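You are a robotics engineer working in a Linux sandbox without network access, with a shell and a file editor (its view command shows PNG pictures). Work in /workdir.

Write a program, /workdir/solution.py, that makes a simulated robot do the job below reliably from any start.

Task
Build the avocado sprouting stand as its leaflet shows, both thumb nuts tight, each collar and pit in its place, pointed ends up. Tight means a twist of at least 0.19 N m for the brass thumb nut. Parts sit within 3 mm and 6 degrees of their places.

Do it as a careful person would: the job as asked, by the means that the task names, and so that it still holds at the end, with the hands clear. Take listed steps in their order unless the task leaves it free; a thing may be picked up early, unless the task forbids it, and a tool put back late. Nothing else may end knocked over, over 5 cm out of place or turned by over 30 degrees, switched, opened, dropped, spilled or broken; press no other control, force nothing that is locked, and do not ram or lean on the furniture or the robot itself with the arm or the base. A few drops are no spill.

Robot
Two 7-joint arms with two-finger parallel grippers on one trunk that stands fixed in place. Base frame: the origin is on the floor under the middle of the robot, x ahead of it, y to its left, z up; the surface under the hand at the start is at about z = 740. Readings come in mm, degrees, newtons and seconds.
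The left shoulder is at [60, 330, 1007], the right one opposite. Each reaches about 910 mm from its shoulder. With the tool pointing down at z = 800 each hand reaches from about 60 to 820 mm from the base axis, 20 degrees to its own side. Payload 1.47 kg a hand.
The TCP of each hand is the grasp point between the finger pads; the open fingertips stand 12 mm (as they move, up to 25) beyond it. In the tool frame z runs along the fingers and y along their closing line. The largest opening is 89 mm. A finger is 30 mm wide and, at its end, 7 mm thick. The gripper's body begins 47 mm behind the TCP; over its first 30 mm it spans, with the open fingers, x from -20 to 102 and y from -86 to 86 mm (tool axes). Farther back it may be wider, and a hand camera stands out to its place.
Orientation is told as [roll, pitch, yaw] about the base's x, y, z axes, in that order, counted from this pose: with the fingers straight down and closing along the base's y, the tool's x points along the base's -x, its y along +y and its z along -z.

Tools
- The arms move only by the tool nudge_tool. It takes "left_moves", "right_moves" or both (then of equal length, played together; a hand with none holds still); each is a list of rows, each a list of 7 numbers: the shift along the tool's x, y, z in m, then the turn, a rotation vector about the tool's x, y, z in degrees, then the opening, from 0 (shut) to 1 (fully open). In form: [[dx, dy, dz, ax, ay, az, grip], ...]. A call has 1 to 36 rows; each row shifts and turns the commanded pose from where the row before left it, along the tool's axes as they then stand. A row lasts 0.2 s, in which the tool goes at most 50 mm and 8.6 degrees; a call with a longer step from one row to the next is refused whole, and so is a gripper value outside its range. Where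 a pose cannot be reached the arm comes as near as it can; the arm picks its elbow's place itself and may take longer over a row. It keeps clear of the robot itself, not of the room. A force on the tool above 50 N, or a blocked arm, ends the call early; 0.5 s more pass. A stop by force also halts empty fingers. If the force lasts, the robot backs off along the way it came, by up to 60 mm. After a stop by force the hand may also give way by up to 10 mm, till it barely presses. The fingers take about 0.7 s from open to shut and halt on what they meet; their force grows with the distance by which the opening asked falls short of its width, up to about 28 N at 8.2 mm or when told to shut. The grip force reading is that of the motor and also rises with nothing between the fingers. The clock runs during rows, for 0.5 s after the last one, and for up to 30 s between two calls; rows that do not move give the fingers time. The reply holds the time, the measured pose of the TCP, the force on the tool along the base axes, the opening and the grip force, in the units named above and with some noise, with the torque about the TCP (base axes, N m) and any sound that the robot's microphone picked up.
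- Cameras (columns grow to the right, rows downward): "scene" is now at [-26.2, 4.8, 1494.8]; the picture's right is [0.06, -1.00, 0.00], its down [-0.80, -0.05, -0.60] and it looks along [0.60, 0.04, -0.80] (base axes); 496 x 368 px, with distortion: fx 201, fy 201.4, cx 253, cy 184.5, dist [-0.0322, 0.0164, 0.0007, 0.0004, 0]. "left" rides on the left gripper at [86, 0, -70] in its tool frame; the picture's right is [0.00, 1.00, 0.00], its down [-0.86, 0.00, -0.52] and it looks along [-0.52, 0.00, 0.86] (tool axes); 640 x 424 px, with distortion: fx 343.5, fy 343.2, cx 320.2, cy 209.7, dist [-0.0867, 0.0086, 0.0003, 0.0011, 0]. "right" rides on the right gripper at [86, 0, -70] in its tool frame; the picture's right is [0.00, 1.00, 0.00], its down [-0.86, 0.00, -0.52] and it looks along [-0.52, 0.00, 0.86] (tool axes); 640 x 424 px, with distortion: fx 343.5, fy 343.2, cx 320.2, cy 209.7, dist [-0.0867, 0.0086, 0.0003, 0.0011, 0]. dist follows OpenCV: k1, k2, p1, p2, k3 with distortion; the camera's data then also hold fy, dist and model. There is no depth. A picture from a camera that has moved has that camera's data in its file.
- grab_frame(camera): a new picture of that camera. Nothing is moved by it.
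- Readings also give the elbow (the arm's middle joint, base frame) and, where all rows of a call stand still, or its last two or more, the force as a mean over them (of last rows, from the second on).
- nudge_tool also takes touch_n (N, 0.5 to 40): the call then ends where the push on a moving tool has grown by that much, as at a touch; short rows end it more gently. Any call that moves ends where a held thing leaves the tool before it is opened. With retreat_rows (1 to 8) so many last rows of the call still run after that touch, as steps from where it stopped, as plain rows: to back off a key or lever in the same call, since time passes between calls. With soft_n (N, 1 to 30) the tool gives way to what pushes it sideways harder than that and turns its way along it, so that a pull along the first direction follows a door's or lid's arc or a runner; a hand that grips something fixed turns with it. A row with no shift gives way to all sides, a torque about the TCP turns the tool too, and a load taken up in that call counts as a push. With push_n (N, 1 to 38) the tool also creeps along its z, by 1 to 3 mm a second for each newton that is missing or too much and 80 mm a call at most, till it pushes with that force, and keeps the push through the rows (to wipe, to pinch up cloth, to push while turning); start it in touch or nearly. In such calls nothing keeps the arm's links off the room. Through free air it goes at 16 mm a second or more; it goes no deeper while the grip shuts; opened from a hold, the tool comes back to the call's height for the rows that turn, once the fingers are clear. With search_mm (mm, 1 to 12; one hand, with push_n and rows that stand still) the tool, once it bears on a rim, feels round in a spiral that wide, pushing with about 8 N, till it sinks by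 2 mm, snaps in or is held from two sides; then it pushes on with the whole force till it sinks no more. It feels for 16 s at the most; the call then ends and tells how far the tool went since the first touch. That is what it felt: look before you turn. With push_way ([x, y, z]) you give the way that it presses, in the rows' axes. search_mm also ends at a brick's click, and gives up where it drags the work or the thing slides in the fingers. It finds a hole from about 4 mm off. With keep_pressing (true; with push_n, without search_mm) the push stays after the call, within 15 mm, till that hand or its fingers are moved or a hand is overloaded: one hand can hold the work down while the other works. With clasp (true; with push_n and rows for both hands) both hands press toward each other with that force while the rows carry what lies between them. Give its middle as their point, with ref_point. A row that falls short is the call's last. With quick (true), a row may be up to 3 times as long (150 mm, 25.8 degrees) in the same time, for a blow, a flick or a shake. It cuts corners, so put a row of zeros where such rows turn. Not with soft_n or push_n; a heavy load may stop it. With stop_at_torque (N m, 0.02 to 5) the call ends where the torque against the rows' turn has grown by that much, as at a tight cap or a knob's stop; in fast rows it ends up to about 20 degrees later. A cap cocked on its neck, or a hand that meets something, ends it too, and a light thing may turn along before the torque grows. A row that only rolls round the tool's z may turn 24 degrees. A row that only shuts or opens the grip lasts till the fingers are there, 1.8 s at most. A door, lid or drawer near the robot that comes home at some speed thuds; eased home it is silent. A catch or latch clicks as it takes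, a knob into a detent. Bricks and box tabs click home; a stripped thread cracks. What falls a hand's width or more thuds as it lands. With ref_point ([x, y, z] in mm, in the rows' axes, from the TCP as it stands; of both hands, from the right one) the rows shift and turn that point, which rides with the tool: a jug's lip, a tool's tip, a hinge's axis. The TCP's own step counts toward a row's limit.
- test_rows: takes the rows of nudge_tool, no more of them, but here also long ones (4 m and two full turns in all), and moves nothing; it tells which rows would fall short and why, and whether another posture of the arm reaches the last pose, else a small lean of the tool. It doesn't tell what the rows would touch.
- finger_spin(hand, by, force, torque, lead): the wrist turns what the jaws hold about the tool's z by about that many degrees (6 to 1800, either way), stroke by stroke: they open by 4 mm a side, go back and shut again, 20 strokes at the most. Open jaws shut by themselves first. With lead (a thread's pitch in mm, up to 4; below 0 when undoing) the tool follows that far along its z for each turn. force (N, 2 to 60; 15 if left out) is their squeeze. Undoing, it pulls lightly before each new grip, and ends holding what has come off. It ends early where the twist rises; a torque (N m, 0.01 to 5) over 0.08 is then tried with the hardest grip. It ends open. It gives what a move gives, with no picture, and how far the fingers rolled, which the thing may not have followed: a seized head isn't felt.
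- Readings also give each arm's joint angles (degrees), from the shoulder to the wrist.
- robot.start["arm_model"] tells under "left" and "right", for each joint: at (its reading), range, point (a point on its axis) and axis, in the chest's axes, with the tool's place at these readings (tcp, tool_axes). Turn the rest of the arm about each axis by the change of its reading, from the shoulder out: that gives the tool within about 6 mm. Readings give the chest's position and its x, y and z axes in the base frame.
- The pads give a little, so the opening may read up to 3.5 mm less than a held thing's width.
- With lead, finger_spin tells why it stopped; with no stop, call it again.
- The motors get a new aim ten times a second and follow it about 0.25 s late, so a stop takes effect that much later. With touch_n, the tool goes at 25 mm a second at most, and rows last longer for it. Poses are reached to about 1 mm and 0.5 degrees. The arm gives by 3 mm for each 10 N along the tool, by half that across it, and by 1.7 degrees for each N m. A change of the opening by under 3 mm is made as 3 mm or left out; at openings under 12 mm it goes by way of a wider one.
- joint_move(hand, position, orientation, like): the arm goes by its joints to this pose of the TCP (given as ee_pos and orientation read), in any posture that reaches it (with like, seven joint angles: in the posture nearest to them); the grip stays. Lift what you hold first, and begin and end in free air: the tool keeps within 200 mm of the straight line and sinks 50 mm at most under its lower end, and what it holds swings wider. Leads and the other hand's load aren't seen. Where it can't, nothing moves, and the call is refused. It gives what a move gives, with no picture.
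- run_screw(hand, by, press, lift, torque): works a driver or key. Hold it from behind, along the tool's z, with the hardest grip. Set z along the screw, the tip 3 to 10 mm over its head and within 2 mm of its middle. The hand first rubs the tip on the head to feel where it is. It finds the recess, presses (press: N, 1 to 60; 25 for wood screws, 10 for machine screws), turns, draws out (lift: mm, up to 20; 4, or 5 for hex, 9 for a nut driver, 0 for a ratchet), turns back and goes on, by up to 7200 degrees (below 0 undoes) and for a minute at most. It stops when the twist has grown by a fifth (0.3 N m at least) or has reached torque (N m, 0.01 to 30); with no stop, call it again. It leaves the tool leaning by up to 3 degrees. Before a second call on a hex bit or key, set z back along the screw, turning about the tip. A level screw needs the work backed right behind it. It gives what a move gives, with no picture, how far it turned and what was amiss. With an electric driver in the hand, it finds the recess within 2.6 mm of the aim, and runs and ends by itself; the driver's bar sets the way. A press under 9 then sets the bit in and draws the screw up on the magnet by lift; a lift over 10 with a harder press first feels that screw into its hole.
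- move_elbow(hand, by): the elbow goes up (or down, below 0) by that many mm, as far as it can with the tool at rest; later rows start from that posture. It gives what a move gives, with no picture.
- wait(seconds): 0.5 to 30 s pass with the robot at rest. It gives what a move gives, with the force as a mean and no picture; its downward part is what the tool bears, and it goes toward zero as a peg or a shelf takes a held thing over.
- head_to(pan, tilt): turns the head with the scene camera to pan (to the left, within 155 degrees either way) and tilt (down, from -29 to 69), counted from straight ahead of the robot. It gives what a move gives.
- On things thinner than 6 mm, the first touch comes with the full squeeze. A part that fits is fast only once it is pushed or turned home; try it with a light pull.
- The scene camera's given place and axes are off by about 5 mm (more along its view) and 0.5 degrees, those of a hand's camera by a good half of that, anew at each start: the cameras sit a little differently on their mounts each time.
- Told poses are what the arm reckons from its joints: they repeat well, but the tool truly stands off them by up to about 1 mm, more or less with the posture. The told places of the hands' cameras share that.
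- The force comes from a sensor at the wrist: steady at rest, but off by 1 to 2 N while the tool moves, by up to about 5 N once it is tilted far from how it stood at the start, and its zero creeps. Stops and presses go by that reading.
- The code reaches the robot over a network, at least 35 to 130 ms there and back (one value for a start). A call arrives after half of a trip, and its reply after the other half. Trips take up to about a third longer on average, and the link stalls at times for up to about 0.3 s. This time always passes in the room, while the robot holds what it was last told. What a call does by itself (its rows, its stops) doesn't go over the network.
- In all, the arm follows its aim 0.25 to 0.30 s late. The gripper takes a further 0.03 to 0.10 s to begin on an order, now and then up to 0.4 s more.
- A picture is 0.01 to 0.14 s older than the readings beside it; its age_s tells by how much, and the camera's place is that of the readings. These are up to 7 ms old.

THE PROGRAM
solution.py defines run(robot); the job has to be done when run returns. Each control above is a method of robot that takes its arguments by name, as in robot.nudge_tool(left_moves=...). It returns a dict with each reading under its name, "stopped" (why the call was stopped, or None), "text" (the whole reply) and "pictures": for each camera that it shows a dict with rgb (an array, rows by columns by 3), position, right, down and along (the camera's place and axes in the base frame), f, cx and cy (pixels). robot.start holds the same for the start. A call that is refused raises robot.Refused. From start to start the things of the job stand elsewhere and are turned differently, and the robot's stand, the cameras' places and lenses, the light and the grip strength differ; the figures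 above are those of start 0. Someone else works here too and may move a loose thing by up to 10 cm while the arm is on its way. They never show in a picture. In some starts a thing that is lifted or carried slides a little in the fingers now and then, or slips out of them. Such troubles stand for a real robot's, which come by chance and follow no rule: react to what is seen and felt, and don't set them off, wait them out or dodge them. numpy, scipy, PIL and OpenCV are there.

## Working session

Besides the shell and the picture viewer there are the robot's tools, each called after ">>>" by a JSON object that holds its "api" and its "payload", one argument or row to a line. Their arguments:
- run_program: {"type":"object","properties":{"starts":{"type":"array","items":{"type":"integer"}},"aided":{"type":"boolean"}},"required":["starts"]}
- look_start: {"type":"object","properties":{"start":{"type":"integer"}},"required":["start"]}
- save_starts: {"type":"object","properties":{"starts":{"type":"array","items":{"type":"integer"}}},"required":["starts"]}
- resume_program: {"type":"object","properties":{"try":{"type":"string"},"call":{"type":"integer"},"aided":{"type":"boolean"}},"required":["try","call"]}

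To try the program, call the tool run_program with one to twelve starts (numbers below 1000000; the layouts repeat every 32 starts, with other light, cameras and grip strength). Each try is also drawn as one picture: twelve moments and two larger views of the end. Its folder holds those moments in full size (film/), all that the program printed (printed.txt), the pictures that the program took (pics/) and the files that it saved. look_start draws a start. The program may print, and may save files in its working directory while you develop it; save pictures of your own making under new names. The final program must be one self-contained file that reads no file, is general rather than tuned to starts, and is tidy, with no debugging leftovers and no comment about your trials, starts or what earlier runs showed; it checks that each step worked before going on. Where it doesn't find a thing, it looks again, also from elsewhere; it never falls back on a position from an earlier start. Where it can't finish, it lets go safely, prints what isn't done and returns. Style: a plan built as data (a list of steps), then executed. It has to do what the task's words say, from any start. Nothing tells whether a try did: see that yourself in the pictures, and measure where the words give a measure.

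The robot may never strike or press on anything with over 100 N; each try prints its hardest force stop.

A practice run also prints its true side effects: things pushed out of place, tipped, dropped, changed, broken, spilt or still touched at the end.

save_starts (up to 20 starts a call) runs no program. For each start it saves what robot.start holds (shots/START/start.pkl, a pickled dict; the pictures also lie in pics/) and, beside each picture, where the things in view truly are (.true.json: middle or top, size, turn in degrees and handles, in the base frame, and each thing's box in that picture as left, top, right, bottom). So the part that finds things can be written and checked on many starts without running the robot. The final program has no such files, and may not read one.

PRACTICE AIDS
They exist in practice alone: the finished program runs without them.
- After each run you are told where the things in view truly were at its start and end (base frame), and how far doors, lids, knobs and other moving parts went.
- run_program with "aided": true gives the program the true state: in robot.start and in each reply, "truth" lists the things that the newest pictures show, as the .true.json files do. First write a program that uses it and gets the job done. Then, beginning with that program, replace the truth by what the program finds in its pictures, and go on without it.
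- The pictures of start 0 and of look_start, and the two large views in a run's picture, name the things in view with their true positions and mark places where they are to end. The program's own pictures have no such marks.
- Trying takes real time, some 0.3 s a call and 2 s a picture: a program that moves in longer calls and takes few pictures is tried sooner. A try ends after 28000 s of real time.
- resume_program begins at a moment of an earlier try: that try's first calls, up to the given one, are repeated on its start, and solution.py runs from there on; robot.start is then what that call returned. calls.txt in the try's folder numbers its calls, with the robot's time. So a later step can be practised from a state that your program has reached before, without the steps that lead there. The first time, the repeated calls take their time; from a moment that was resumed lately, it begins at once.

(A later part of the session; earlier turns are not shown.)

```bash
cd /workdir; cat src/80_building.py
```

```text
# ---------------------------------------------------------------- handling


def next_peck(misses):
    """Where a hole most likely is that was expected at the origin and was not hit at these spots."""
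    spots = np.dstack(np.meshgrid(*[np.arange(-5, 5.1, 0.25)] * 2))
    chance = (1 + np.sum(spots ** 2, 2) / 3) ** -2.5
    for miss in misses:
        chance *= 1 - 0.85 * np.exp(-(np.linalg.norm(spots - miss, axis=2) / 0.85) ** 4)
    return spots.reshape(-1, 2)[ndimage.gaussian_filter(chance, 2.5).argmax()]


class Builder(Lookout):
    """Carries out the steps with both hands."""

    # ---- taking up

    def grasp(self, move):
        """Look at a thing from close by and close the fingers on it."""
        hand, part, stance, grip = move.hand, move.part, move.pick, move.grip
        hand.asked = stance.opening
        self.go(hand, hand.within_reach(shifted(stance.tool, 55 * stance.way), 3))
        shift = self.look_at(hand, part)
        if shift is None:
            raise self.lose(part, "the part is not where it was seen")
        if shift > 8:
            raise Trouble("the part has shifted")
        in_collar = part.kind.layer == "pit" and part.pose[2, 3] > TABLE + COLLAR_Z
        tool = shifted(part.pose @ flat(0, 0, 0, stance.turn) @ grip.tool, RIM_ROOM * in_collar * UP)
        hand.way_out = stance.way
        hand.move(shifted(tool, 40 * stance.way))
        if hand.move(tool, touch_n=6) and hand.pose[2, 3] > tool[2, 3] + 2 or np.linalg.norm((hand.pose - tool)[:3, 3]) > 5:
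            raise self.lose(part, "the hand met something on the way down")
        if (self.look_at(hand, part) or 0) > 4:
            raise Trouble("the part has shifted")
        before, width = hand.pose, self.scene.kind_of(part).width
        hand.set_opening(width - 10)
        if not -5 < hand.opening - width < 3 or gap(hand.pose, before) > 3:
            hand.set_opening(stance.opening)
            raise self.lose(part, "the fingers did not close on the part")

    def take(self, move):
        """Grip a part and see how it lies between the pads."""
        hand, part, stance, grip = move.hand, move.part, move.pick, move.grip
        self.grasp(move)
        pad = hand.pad()
        slip = inverse(pad) @ inverse(hand.pose) @ part.pose @ flat(0, 0, 0, stance.turn) @ grip.tool @ pad
        free = float(part.kind.layer == "pit")
        hand.part, hand.way_out = part, None
        hand.hold = pad @ offset(as_six(slip) * (1, 0, 1, free, 1, free)) @ inverse(pad) @ inverse(grip.tool)
        picture = hand.picture()
        level, agreement = self.measure_hold(hand, picture, 1.5, 0.05, 0.05)
        anyhow, better = self.measure_hold(hand, picture, 4, 5, 6)
        hand.hold = anyhow if better > agreement + 0.25 else hand.hold if picture.flat else level
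        hand.first_sight = self.measure_hold(hand, picture, 0.05, 5, 3)[0]
        part.pose = hand.pose @ hand.hold
        hand.origin = part.pose, stance

    def measure_hold(self, hand, picture, level, down, pitch):
        """Fit the held part to a picture of the hand's own camera, given how far it may have gone between the pads."""
        pad = hand.pad()
        egg = 10.0 if hand.part.kind is PITS["leafy"] else 1.0
        pitch = 0.05 if hand.part.kind is NUT else pitch
        fit = Fit([picture], hand.part.kind.all_edges, lambda x: picture.tool @ pad @ offset(x) @ inverse(pad) @ hand.hold,
                  (level, 0.2, down, 0.15 * egg, pitch, 0.15 * egg)).pin_down(30)
        fit.x *= np.array((1, 0, 1, egg > 1, 1, egg > 1)) * (fit.agreement > 0.25)
        return inverse(picture.tool) @ fit.pose, fit.agreement

    def watch_hold(self, hand, picture):
        """Notice whether the held part has slid in the fingers, by how its picture has changed since it was gripped."""
        cloud = hand.part.kind.cloud
        sunk, agreement = self.measure_hold(hand, picture, 0.05, 5, 3)
        anyhow, better = self.measure_hold(hand, picture, 4, 5, 6)
        if better > agreement + 0.2:
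            hand.hold = hand.first_sight = anyhow
        elif min(np.linalg.norm(moved(sunk, cloud) - moved(hold, cloud), axis=1).mean() for hold in (hand.first_sight, hand.hold)) > 1.2:
            hand.hold, hand.first_sight = sunk @ inverse(hand.first_sight) @ hand.hold, sunk

    def sight_tip(self, hand, picture, height=None):
        """Swing the held stake about the pads till its tip lies where it shows against the rail, at its height or a known one."""
        pose, pad = picture.tool @ hand.hold, (picture.tool @ hand.pad())[:3, 3]
        ahead = unit((picture.eye - pose[:3, 3]) * (1, 1, 0))
        along, across = np.arange(-30, 24, 0.25), np.arange(-6, 6.1, 0.25)
        pixels = picture.pixels(pose[:3, 3] + along[:, None, None] * ahead + across[:, None] * np.cross(ahead, UP))
        straw = picture.sample(picture.layer("straw"), pixels, -1.0)
        line = straw[:, len(across) // 2]
        end = int(np.argmax(line < 0.13))
        if end > 24 and straw[end - 24:end + 8].min() > -0.5:
            middle = round(np.average(np.arange(len(across)), weights=np.maximum(straw[end - 20] - 0.12, 0)))
            tip = picture.on_level(pixels[end - 8, middle], pose[2, 3] if height is None else height)
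            top = moved(pose, (0, 0, (pad - pose[:3, 3]) @ pose[:3, 2]))
            hand.hold = inverse(picture.tool) @ frame(tip, swing(pose[:3, 2], top - tip) @ pose[:3, :3])

    # ---- setting down

    def hover(self, hand, pose, aside=0.0):
        """Carry the held part over a pose and see how it is held by now. Gives the picture."""
        rise = max(self.planner.rise(hand.part, pose), 20)
        self.go(hand, shifted(pose @ inverse(hand.hold), (-aside, 0, rise)))
        picture = hand.picture()
        if hand.part.kind is not STAKE:
            self.watch_hold(hand, picture)
        return picture

    def lower(self, hand, seat, depth, push, slack=2.5):
        """Lower the held part to its seat and peck about on each rim that it meets. Gives whether it got there."""
        aim, height, misses, pivot = seat, depth, [], None
        for _ in range(16):
            tool = aim @ inverse(hand.hold)
            above = shifted(tool, (height + 4) * UP)
            corner = shifted(hand.aim, (above[2, 3] - hand.aim[2, 3]) * UP) if misses else shifted(above, (hand.aim[2, 3] - above[2, 3]) * UP)
            self.check_grip(hand, hand.play(hand.line(hand.aim, corner, 20.0) + hand.line(corner, above, 20.0)))
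            self.check_grip(hand, hand.move(shifted(tool, -6 * UP), 2.0, touch_n=push))
            part = hand.pose @ hand.hold
            before, height = height, part[2, 3] - seat[2, 3]
            if height < slack:
                return True
            if height < before - 12 and hand.part.kind in (VASE, STAKE):
                misses, pivot = [], moved(part, (0, 0, depth - height - RAIL_THICKNESS / 2))
            if hand.part.kind is STAKE and -2.5 < part[2, 3] - TABLE - RAIL_TOP < 12:
                self.sight_tip(hand, hand.picture(), TABLE + RAIL_TOP)
                part, height = hand.pose @ hand.hold, depth
            misses.append(part[:2, 3] - seat[:2, 3])
            aim = shifted(seat, (*next_peck(misses), 0))
            if pivot is not None:
                aim[:3, :3] = swing(seat[:3, 2], pivot - aim[:3, 3] - height * UP) @ seat[:3, :3]
        return False

    def poise(self, hand, seat):
        """Bring the held pit just over its seat, so exactly that it will not roll as it drops in. Gives whether it got there."""
        tool = shifted(seat, PIT_DROP * UP) @ inverse(hand.hold)
        hand.move(shifted(tool, (hand.aim[2, 3] - tool[2, 3]) * UP))
        touched = hand.move(shifted(tool, 5 * UP), 4.0, touch_n=4)
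        self.check_grip(hand, touched)
        for attempt in range(0 if touched else 12):
            self.check_grip(hand, hand.play([shifted(tool, 5 * UP), shifted(tool, 2 * UP), tool]))
            if gap(hand.pose @ hand.hold @ frame((0, 0, PIT_BELLY)), seat) < 0.22 + 0.035 * attempt:
                return True
        return False

    def let_go(self, hand, stance):
        part, hand.part = hand.part, None
        part.pose = hand.pose @ hand.hold
        hand.set_opening(stance.opening)
        hand.way_out = stance.way
        self.withdraw(hand)

    def withdraw(self, hand):
        if hand.way_out is not None:
            hand.move(hand.within_reach(shifted(hand.aim, 55 * hand.way_out), 3), 20.0)
            hand.way_out = None

    def set_down(self, hand, pose, stance):
        """Put the held part on the table, or back where it came from."""
        part = hand.part
        self.hover(hand, pose)
        depth = self.planner.rise(part, pose) + TURNING_ROOM
        self.lower(hand, shifted(pose, -TURNING_ROOM * UP), depth, 3, slack=TURNING_ROOM + 8)
        self.let_go(hand, stance)
        part.pose = frame((*part.pose[:2, 3], pose[2, 3]), pose[:3, :3])
        part.doubtful = max(tilt(pose), tilt(hand.origin[0])) > 2 or not part.kind.stands

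    def tighten(self, hand):
        """Run the held nut down its stud till the twist rises, and let go of it."""
        wrist, nut, tight = hand.joints[6], hand.part, False
        nut.pose, hand.part, hand.way_out, hand.asked = hand.pose @ hand.hold, None, UP, 50
        for _ in range(5):
            stopped = self.link.call("finger_spin", hand=hand.name, by=1800, force=25, torque=NUT_TORQUE, lead=1.0)["stopped"]
            if stopped:
                tight = "twist" in stopped
                break
        hand.aim = hand.pose
        hand.set_opening(50)
        self.withdraw(hand)
        back = (hand.joints[6] - wrist) * hand.side
        hand.play([hand.aim @ flat(0, 0, 0, back * share) for share in (0.25, 0.5, 0.75, 1)])
        if not tight:
            nut.doubtful = self.scene.base.doubtful = True
            raise Trouble("the nut does not get tight")

    def bring_in(self, move, place):
        """Bring the held part into its place."""
        hand = move.hand

        def seat():
            return self.scene.base.pose @ place.goal @ flat(0, 0, place.thread, move.place.turn)

        for _ in range(3):
            self.pull_out(hand)
            picture = self.hover(hand, seat(), 75.0 * (place.kind is RAIL))
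            if not self.measure_stand([picture]) and not self.stand_just_found:
                self.scene.base.doubtful = True
                raise Trouble("the stand is not where it was")
            if place.kind is STAKE:
                self.sight_tip(hand, picture)
            if place.kind.layer == "pit":
                if self.poise(hand, self.measure_collar(place.goal, [picture]) @ flat(0, 0, 0, move.place.turn)):
                    return
            elif self.lower(hand, seat(), place.depth, place.push, place.slack):
                return
        raise Trouble("the part does not go into its place")

    def put_in(self, move, place):
        """Put a part in its place, let go of it and see that it sits right. A nut may be on its stud already."""
        hand, part = move.hand, move.part
        self.take(move)
        seat = self.scene.base.pose @ place.goal
        if not (place.thread and gap(part.pose, seat) < 3 and part.pose[2, 3] < seat[2, 3] + place.thread + 1):
            self.bring_in(move, place)
        if place.thread:
            self.tighten(hand)
        else:
            self.let_go(hand, move.place)
        part.goal, self.stand_just_found = place.goal, False
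        self.confirm(part, place.lean, hand)

    def slide(self, move):
        """Grip a board and slide it over the table. What lay against it may roll."""
        hand, board = move.hand, move.part
        step, lying = (move.goal - board.pose)[:3, 3], self.scene.neighbours([board.pose @ frame((x, 0, 0)) for x in (-90, 0, 90)], board)
        self.grasp(move)
        start = hand.pose
        hand.move(shifted(hand.aim, step), 4.0, touch_n=15)
        self.scene.carry(board, shifted(board.pose, (hand.pose - start)[:3, 3] * (1, 1, 0)))
        for part in lying:
            part.doubtful |= tilt(part.pose) > 45
        hand.set_opening(move.place.opening)
        hand.way_out = move.place.way
        self.withdraw(hand)
        if self.look_at(hand, board) is None:
            raise self.lose(board, "the board is not where it was slid to")

    def put_aside(self, move):
        """Carry out a move that does not end in a place of the stand."""
        if not move.part.movable:
            return self.slide(move)
        self.take(move)
        self.pull_out(move.hand)
        self.set_down(move.hand, move.goal @ flat(0, 0, 0, move.place.turn), move.place)

    def pull_out(self, hand):
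        """Lift the held part till it is free; a tall one that leans in a hole comes out along its axis."""
        pose = hand.pose @ hand.hold
        way = pose[:3, 2] if tilt(pose) < 30 and hand.part.kind.height > 60 else UP
        self.check_grip(hand, hand.move(shifted(hand.aim, self.planner.rise(hand.part, pose) * way), 12.0))

    def recover(self):
        """Get the hands free; a part that one of them still holds goes back to where it came from."""
        for hand in self.hands:
            if hand.part:
                with contextlib.suppress(Trouble):
                    self.pull_out(hand)
                    self.set_down(hand, *hand.origin)
            if hand.part:
                hand.move(shifted(hand.aim, (TABLE - moved(hand.pose @ hand.hold, hand.part.kind.cloud)[:, 2].min() - 5) * UP), touch_n=3)
                hand.part.doubtful = True
                self.let_go(hand, hand.origin[1])
            self.withdraw(hand)

    # ---- whole steps

    def persist(self, attempt):
        """Repeat an attempt till it tells that the step is done; after each trouble the hands are freed first."""
        troubles = []
        for _ in range(30):
            try:
                if self.scene.base.doubtful:
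                    self.find_stand()
                if attempt():
                    return
            except MISHAPS as trouble:
                troubles.append(str(trouble))
                self.recover()
                if troubles.count(troubles[-1]) > 7:
                    break
        raise Trouble(troubles[-1] if troubles else "the part is never free to be put in")

    def make_room(self):
        """Put aside the parts that the growing stand would hem in."""

        def attempt():
            self.look_for(self.scene.places[0].kind)
            move = self.planner.room_making(self.scene.places)
            if move:
                self.put_aside(move)
            return not move

        self.persist(attempt)

    def build_in(self, place):
        """Get a part of the right kind into a place, in as many moves as that takes."""

        def attempt():
            if self.scene.occupant(place):
                self.confirm(self.scene.occupant(place), place.lean)
                return True
            self.look_for(place.kind)
            parts = self.scene.loose(place.kind)
            move = self.planner.next_move(parts, self.scene.base.pose @ place.goal, place.kind is NUT)
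            if not move:
                for part in parts:
                    part.doubtful = True
                raise Trouble("no hand can get at the part")
            if move.final:
                self.put_in(move, place)
            else:
                self.put_aside(move)
            return move.final

        self.persist(attempt)

    def check_all(self, places):
        """Look at these places once more and put back in what has come out of its place."""
        for place in places:
            try:
                self.confirm(self.scene.occupant(place), 5.5)
            except Trouble:
                self.build_in(place)

    def clear_off(self):
        self.recover()
        for hand in self.hands:
            self.park(hand)
```

```bash
cd /workdir; cat src/60_scene.py src/50_hand.py
```

```text
# ---------------------------------------------------------------- what stands where


class Thing:
    """Something on the table; a part has a goal in the base's frame once it is built in."""

    def __init__(self, kind, pose):
        self.kind, self.pose, self.home = kind, pose, pose
        self.goal = None
        self.doubtful = self.lost = False
        self.bounded = None

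    @property
    def movable(self):
        return self.goal is None and self.kind in STOCK and not self.lost

    def bounds(self):
        """The lowest and highest corner of a box around each of its solids."""
        if self.bounded is not self.pose:
            corners = [moved(self.pose, solid.corners) for solid in self.kind.solids]
            self.boxes, self.bounded = [(points.min(0), points.max(0)) for points in corners], self.pose
        return self.boxes


class Scene:
    def __init__(self, places=()):
        self.places = places
        self.things = []
        self.shadows = []
        self.base = None
        self.table = None
        self.clutter = np.zeros((0, 2))

    def add(self, kind, pose):
        self.things.append(Thing(kind, pose))
        return self.things[-1]

    def loose(self, kind):
        return [thing for thing in self.things if thing.kind is kind and thing.goal is None]

    def riders(self, board):
        """The things that are built into the base or stand in the rack or the posts' holder."""
        if board is self.base:
            return [thing for thing in self.things if thing.goal is not None]
        return [thing for thing in self.things if thing is not board and board.kind in (RACK, HOLDER)
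                and board.kind.solids[0].distance(thing.pose[None, :3, 3], board.pose) < -2]

    def forget(self, part):
        """Drop a thing from the scene. With one that stands in the rack, the rack and all in it go: it may have been shifted.

        A tall part leaves a shadow, which the hands keep clear of till the part is found again.
        """
        loads = [[rack, *self.riders(rack)] for rack in self.loose(RACK)]
        for thing in next((load for load in loads if part in load), [part]):
            self.things.remove(thing)
            thing.lost = True
            if thing.kind.height > 60 and thing.kind in STOCK:
                self.shadows.append(thing)

    def carry(self, thing, pose):
        """Give a thing a new pose; all that rides on it goes along."""
        change = pose @ inverse(thing.pose)
        for rider in self.riders(thing):
            rider.pose = change @ rider.pose
        thing.pose = pose

    @contextlib.contextmanager
    def carried(self, board, pose):
        """The scene as it would be with a board at another pose."""
        poses = {thing: thing.pose for thing in self.things}
        self.carry(board, pose)
        try:
            yield
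        finally:
            for thing, before in poses.items():
                thing.pose = before

    def boards(self, part):
        """The boards near a part that can be slid away from it."""
        near = self.distances(moved(part.pose, [(0, 0, part.kind.middle)]), part, 110.0)
        return [thing for thing, distance in near.items() if thing.kind in (BASE, RACK, HOLDER) and -2 < distance < 110]

    @contextlib.contextmanager
    def filled(self, places):
        """The scene as it will be once these places are filled."""
        things, self.things = self.things, list(self.things)
        for place in places:
            for part in self.loose(place.kind)[:1]:
                self.things.remove(part)
            self.add(place.kind, self.base.pose @ place.goal).goal = place.goal
        try:
            yield
        finally:
            self.things = things

    def distances(self, points, without=None, within=25.0):
        """How far the points keep from each thing that is near them."""
        x, y, z = np.ascontiguousarray(points.T)
        least, most = points.min(0) - within, points.max(0) + within
        result = {}
        for thing in self.things + self.shadows:
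            for solid, (low, high) in zip(thing.kind.solids, thing.bounds()) if thing is not without else ():
                if (high > least).all() and (low < most).all():
                    near = ((z < high[2] + within) & (x > low[0] - within) & (x < high[0] + within)
                            & (y > low[1] - within) & (y < high[1] + within))
                    if near.any():
                        result[thing] = min(result.get(thing, within), solid.distance(points[near], thing.pose))
        return result

    def clearance(self, points, without=None):
        return min([points[:, 2].min() - TABLE, 25.0, *self.distances(points, without).values()])

    def headroom(self, forearm, without=None):
        """How far a forearm at this pose keeps from all things."""
        corners = moved(forearm, FOREARM.corners)
        least, most = corners.min(0) - 25, corners.max(0) + 25
        return min([25.0] + [FOREARM.distance(moved(thing.pose, thing.kind.cloud), forearm) for thing in self.things + self.shadows
                             if thing is not without and any((high > least).all() and (low < most).all() for low, high in thing.bounds())])

    def inland(self, points):
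        """How far the points keep from the table's edge."""
        return min(cv2.pointPolygonTest(self.table, tuple(map(float, point[:2])), True) for point in points)

    def neighbours(self, poses, without):
        """The loose parts near any of these poses, the nearest first."""
        near = self.distances(np.array([pose[:3, 3] + 30 * UP for pose in poses]), without, 130.0)
        return sorted((thing for thing, distance in near.items() if thing.movable and distance < 130), key=near.get)

    def views(self, pictures, subject, reach=150):
        """The pictures, for finding a thing near where it is known to be."""
        own = (BASE, RAIL) if subject is self.base else ()
        screens = [thing for thing in self.things if thing is not subject and gap(thing.pose, subject.pose) < 400
                   and not (thing.kind in own and thing.goal is not None)]
        return Views(pictures, *[(middle - reach, middle + reach) for middle in subject.pose[:2, 3]], screens)

    def built(self, kind):
        return [thing for thing in self.things if thing.kind is kind and thing.goal is not None]

    def kind_of(self, thing):
        """A thing's kind; the base with its rail on is seen and gripped as the stand."""
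        return STAND if thing is self.base and self.built(RAIL) else thing.kind

    def occupant(self, place):
        return next((thing for thing in self.things if thing.goal is place.goal), None)

    def search(self, views, kind, *supposed):
        """The likeliest pose of a part that may have fallen anywhere, also onto the stand or into it, as (pose, merit)."""
        if kind is STAKE and self.built(RAIL):
            pose, merit = views.leaning_stake(self.base.pose)
            if merit > kind.seen + 0.2:
                return pose, merit
        seats = [self.base.pose @ place.goal for place in self.places if place.kind.layer == kind.layer and not self.occupant(place)]
        for thing in self.things:
            misleading = thing.movable or thing.kind.layer == kind.layer or kind is STAKE
            if misleading and not any(thing.pose is pose for pose in supposed):
                views.hide(thing.kind.shape(thing.pose))
        self.keep_on_table(views)
        poses = [*supposed, *seats, *views.resting_poses(kind, TABLE)]
        views.keep_within(moved(self.base.pose, BASE.solids[0].corners[:4])[:, :2], -5)
        for level in (BASE_HEIGHT, RAIL_TOP)[:1 + len(self.built(RAIL))]:
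            poses += views.resting_poses(kind, TABLE + level)
        near = [pose for pose in poses if any(gap(pose, other) < 40 for other in supposed)]
        pose, merit = views.likeliest(kind, near)
        if merit > kind.seen + 0.4:
            return pose, merit
        return max((pose, merit), views.likeliest(kind, [far for far in poses if not any(far is other for other in near)]), key=second)

    def missing(self, kind):
        return STOCK.get(kind, 1) - sum(thing.kind is kind for thing in self.things)

    def incomplete(self):
        return any(self.missing(kind) > 0 for kind in STOCK)

    def chart(self, pictures):
        """The pictures, for finding things on the table's top in front of the leaflet."""
        views = Views(pictures)
        if self.base is None:
            self.table = views.table_top()
        self.keep_on_table(views)
        for pose in () if self.loose(LEAFLET) else views.find_leaflet():
            for leaflet in (pose, *views.leaflets_beside(pose)):
                self.add(LEAFLET, leaflet)
            self.keep_on_table(views)
        return views

    def keep_on_table(self, views):
        views.keep_within(self.table, -15)
        for leaflet in self.loose(LEAFLET):
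            views.hide(LEAFLET.shape(leaflet.pose))
            views.keep_off(leaflet.pose, (-215, 215), (15, 400))

    def take_stock(self, pictures, mirages=None):
        """Find all that is not known yet. Gives the new parts.

        A later search is told what has proved false. It also looks for parts that have fallen over,
        and supposes the rack to hold what it does not show clearly.
        """
        views, known = self.chart(pictures), len(self.things)
        for thing in self.things:
            if thing.kind is not REST:
                views.hide(thing.kind.shape(thing.pose))

        def note(kind, search):
            for pose in search(self.missing(kind)) if self.missing(kind) > 0 else ():
                if not any(other.kind is kind and gap(pose, other.pose) < 15 for other in mirages or ()):
                    self.add(kind, pose)
                    if kind is not RACK:
                        views.hide(kind.shape(pose))

        def in_rack(kind, seat):
            seats = [frame((*moved(rack.pose, RACK_SEATS[seat])[:2], TABLE + RACK_SEATS[seat][2])) for rack in self.loose(RACK)]
            fits = [Views(pictures).fit(kind, pose, (10, 10, 0.01, 0.01, 0.01, 10)) for pose in seats]
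            return best_of(fits, 0.3) or (seats if mirages is not None else [])

        note(RAIL, lambda count: views.find_rail())
        note(POST, lambda count: views.find(POST, TABLE + HOLDER_FLOOR, count))
        posts = [post.pose for post in self.loose(POST)]
        if len(posts) == 2 and gap(*posts) < 65:
            note(HOLDER, lambda count: [flat(*(posts[0] + posts[1])[:2, 3] / 2, TABLE, heading(posts[1][:3, 3] - posts[0][:3, 3]))])
        note(RACK, lambda count: views.find_rack())
        for name in ("bare", "sprouted"):
            note(PITS[name], lambda count: in_rack(PITS[name], name))
        note(STAKE, lambda count: in_rack(STAKE, "stake"))
        for rack in self.loose(RACK):
            views.hide(RACK.shape(rack.pose))
        note(PITS["leafy"], lambda count: best_of(views.lying_poses(PITS["leafy"]), 0.2))
        for kind in COLLARS.values():
            note(kind, lambda count: views.find(kind))
        note(NUT, lambda count: views.find(NUT, count=count))
        note(REST, lambda count: views.find(REST, yaws=BOARD_YAWS))
        note(VASE, lambda count: views.find(VASE, count=count))
        for kind in () if mirages is None else STOCK:
            note(kind, lambda count: best_of([self.search(self.chart(pictures), kind)], 0.6))
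        for rest in self.loose(REST):
            views.hide(REST.shape(rest.pose))
        self.clutter = views.clutter()
        found = [thing for thing in self.things[known:] if thing.movable]
        for part in found:
            part.doubtful = mirages is not None
        return found
# ---------------------------------------------------------------- one arm


class Hand:
    """An arm with its gripper and camera."""

    def __init__(self, link, name, side):
        self.link, self.name, self.side = link, name, side
        self.shoulder = np.array([60.0, 330.0 * side, 1007.0])
        self.mount = np.zeros(9)
        self.rest = frame((412, 330 * side, 1046), tool_turn(180, 31))
        self.parking = frame((340, 470 * side, 1070), tool_turn(180 + 20 * side, 15))
        self.seats = []
        self.aim = self.pose
        self.asked = FULL_OPENING
        self.part = None
        self.hold = None
        self.first_sight = None
        self.origin = None
        self.strained = False
        self.way_out = None

    def reading(self, name):
        return self.link.reply[f"{self.name}_{name}"]

    @property
    def told(self):
        turn = Rotation.from_euler("xyz", self.reading("orientation"), degrees=True).as_matrix()
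        return frame(self.reading("ee_pos"), turn @ TOOL_DOWN)

    @property
    def pose(self):
        return shifted(self.told, self.mount[6:])

    @property
    def opening(self):
        return float(self.reading("gripper_width"))

    @property
    def force(self):
        return np.array(self.reading("ft_force"), float)

    @property
    def joints(self):
        return np.array(self.reading("joint angles"), float)

    def pad(self):
        """The middle between the pads in the tool's frame, with y across them and z as far down as may be."""
        down = unit(-self.pose[2, :3] * (1, 0, 1))
        return frame((0, 0, finger_reach(self.opening) - 10), np.array([np.cross((0, 1, 0), down), (0, 1, 0), down]).T)

    def cramped(self):
        """Whether the elbow has wandered so far that a joint may run out of travel."""
        sideways = abs(np.prod(np.sin(np.radians(self.joints[1:3]))))
        return self.strained or sideways > 0.45 or bool((np.abs(self.joints[[0, 2, 4]]) > (100, 100, 60)).any())

    def wrist(self, tool):
        flange = tool[:3, 3] - WRIST_BACK * tool[:3, 2]
        inward = unit((self.shoulder - flange) * (1, 1, 0))
        lean = tool[:3, 2] - UP
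        return flange + WRIST_ASIDE * (inward - lean * (inward @ tool[:3, 2]) / max(1 - tool[2, 2], 0.1))

    def forearm(self, tool):
        """The wrist's pose, with x along the forearm as flat as that may lie."""
        wrist = self.wrist(tool)
        way = self.shoulder + 130 * UP - wrist
        return flat(*wrist, heading(way)) @ frame(turn=swing((1, 0, 0), (np.linalg.norm(way[:2]), 0, way[2])))

    def spare_reach(self, tool):
        return ARM_SPAN - float(np.linalg.norm(self.wrist(tool) - self.shoulder))

    def bearing(self, tool):
        return heading(tool[:3, 3] - WRIST_BACK * tool[:3, 2] - self.shoulder)

    def twist(self, tool):
        """About where the last joint stands at this pose; it ends near 175 degrees either way."""
        return wrap(tool_angles(tool[:3, :3])[0] - self.bearing(tool) - 180)

    def within_reach(self, tool, spare=8.0):
        """The pose, drawn toward the shoulder as far as the arm's length demands."""
        for _ in range(4):
            lack = spare - self.spare_reach(tool)
            if lack <= 0.2:
                break
            tool = shifted(tool, 1.05 * lack * unit((self.shoulder - self.wrist(tool)) * (1, 1, 0)))
        return tool

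    def clear_of_shoulder(self, tool):
        outward = (tool[:3, 3] - WRIST_BACK * tool[:3, 2] - self.shoulder) * (1, 1, 0)
        return shifted(tool, max(0.0, 240 - np.linalg.norm(outward)) * unit(outward))

    def leg(self, start, end, stride):
        """Like line, but drawn in wherever the wrist would swing out of the arm's reach."""
        spare = min(15.0, self.spare_reach(start), self.spare_reach(end))
        return [self.within_reach(pose, spare) for pose in self.line(start, end, stride)]

    def through(self, corners):
        legs = [self.leg(a, b, 42.0) for a, b in zip(corners, corners[1:]) if np.abs(a - b).max() > 1e-3]
        return sum(legs, []) or corners[-1:]

    def line(self, start, end, stride=45.0, count=None):
        """Poses from start to end, turning the way that the last joint allows."""
        a, b = tool_angles(start[:3, :3]), tool_angles(end[:3, :3])
        around = self.twist(end) - self.twist(start) + wrap(self.bearing(end) - self.bearing(start))
        b[0] = a[0] + (wrap(b[0] - a[0]) if abs(wrap(b[0] - a[0])) < 20 else around)
        shift = end[:3, 3] - start[:3, 3]
        count = count or math.ceil(max(1, np.linalg.norm(shift) / stride, np.linalg.norm(b - a) / 8))
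        return [frame(start[:3, 3] + shift * k, tool_turn(*(a + (b - a) * k))) for k in np.arange(1, count + 1) / count]

    def rows(self, path, start=None):
        rows, last = [], self.aim if start is None else start
        grip = float(np.clip(self.asked / FULL_OPENING, 0, 1))
        for pose in path:
            step = inverse(last) @ pose
            count = math.ceil(max(np.linalg.norm(step[:3, 3]) / 49, np.linalg.norm(rotation_vector(step[:3, :3])) / 8.5, 0.5))
            for k in range(1, count + 1):
                nearer = pose if k == count else last @ frame(step[:3, 3] / (count - k + 1),
                                                              rotation(rotation_vector(step[:3, :3]) / (count - k + 1)))
                piece = inverse(last) @ nearer
                rows.append([*map(float, piece[:3, 3] / 1000), *map(float, rotation_vector(piece[:3, :3])), grip])
                last, step = nearer, inverse(nearer) @ pose
        return rows

    def play(self, path, **options):
        """Send the tool through the poses. Gives why it was stopped, or None."""
        rows = self.rows(path)
        for first in range(0, len(rows), 36):
            stopped = self.link.call("nudge_tool", **{f"{self.name}_moves": rows[first:first + 36]}, **options)["stopped"]
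            if stopped:
                break
        way = unit((path[-1] - [self.aim, *path][-2])[:3, 3]) * bool(stopped)
        reached = shifted(path[-1], way * (way @ (self.pose - path[-1])[:3, 3]))
        miss = as_six(inverse(reached) @ self.pose)
        near = np.linalg.norm(miss[:3]) < 5 and np.linalg.norm(miss[3:]) < 2
        self.aim = reached @ offset(0.4 * miss) if near else self.pose
        return stopped

    def reset(self):
        """Go to the resting pose in a posture that leaves the wrist room to turn either way."""
        self.link.call("joint_move", hand=self.name, position=self.rest[:3, 3].tolist(), orientation=[0, 31, 180],
                       like=[0, -50, 0, 155, 0, 44, 0])
        self.aim, self.strained = self.pose, False

    def move(self, goal, stride=45.0, **options):
        return self.play(self.line(self.aim, goal, stride), **options)

    def set_opening(self, width):
        self.asked = float(np.clip(width, 0, FULL_OPENING))
        self.link.call("nudge_tool", **{f"{self.name}_moves": self.rows([self.aim] * 2)})

    def picture(self):
        data = self.link.robot.grab_frame(camera=self.name)["pictures"][self.name]
        picture = Picture(data, self.mount, self.told, self.opening)
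        self.seats.append(as_six(inverse(self.told) @ picture.told))
        picture.told_tool = picture.told @ inverse(offset(np.median(self.seats, 0)))
        if self.part:
            self.part.pose = picture.tool @ self.hold
        return picture


class Link:
    """The robot, with its latest readings."""

    def __init__(self, robot):
        self.robot = robot
        self.reply = robot.start

    def call(self, control, **arguments):
        try:
            self.reply = getattr(self.robot, control)(**arguments)
        except self.robot.Refused as refusal:
            raise Trouble(f"{control} was refused: {refusal}") from refusal
        return self.reply
```

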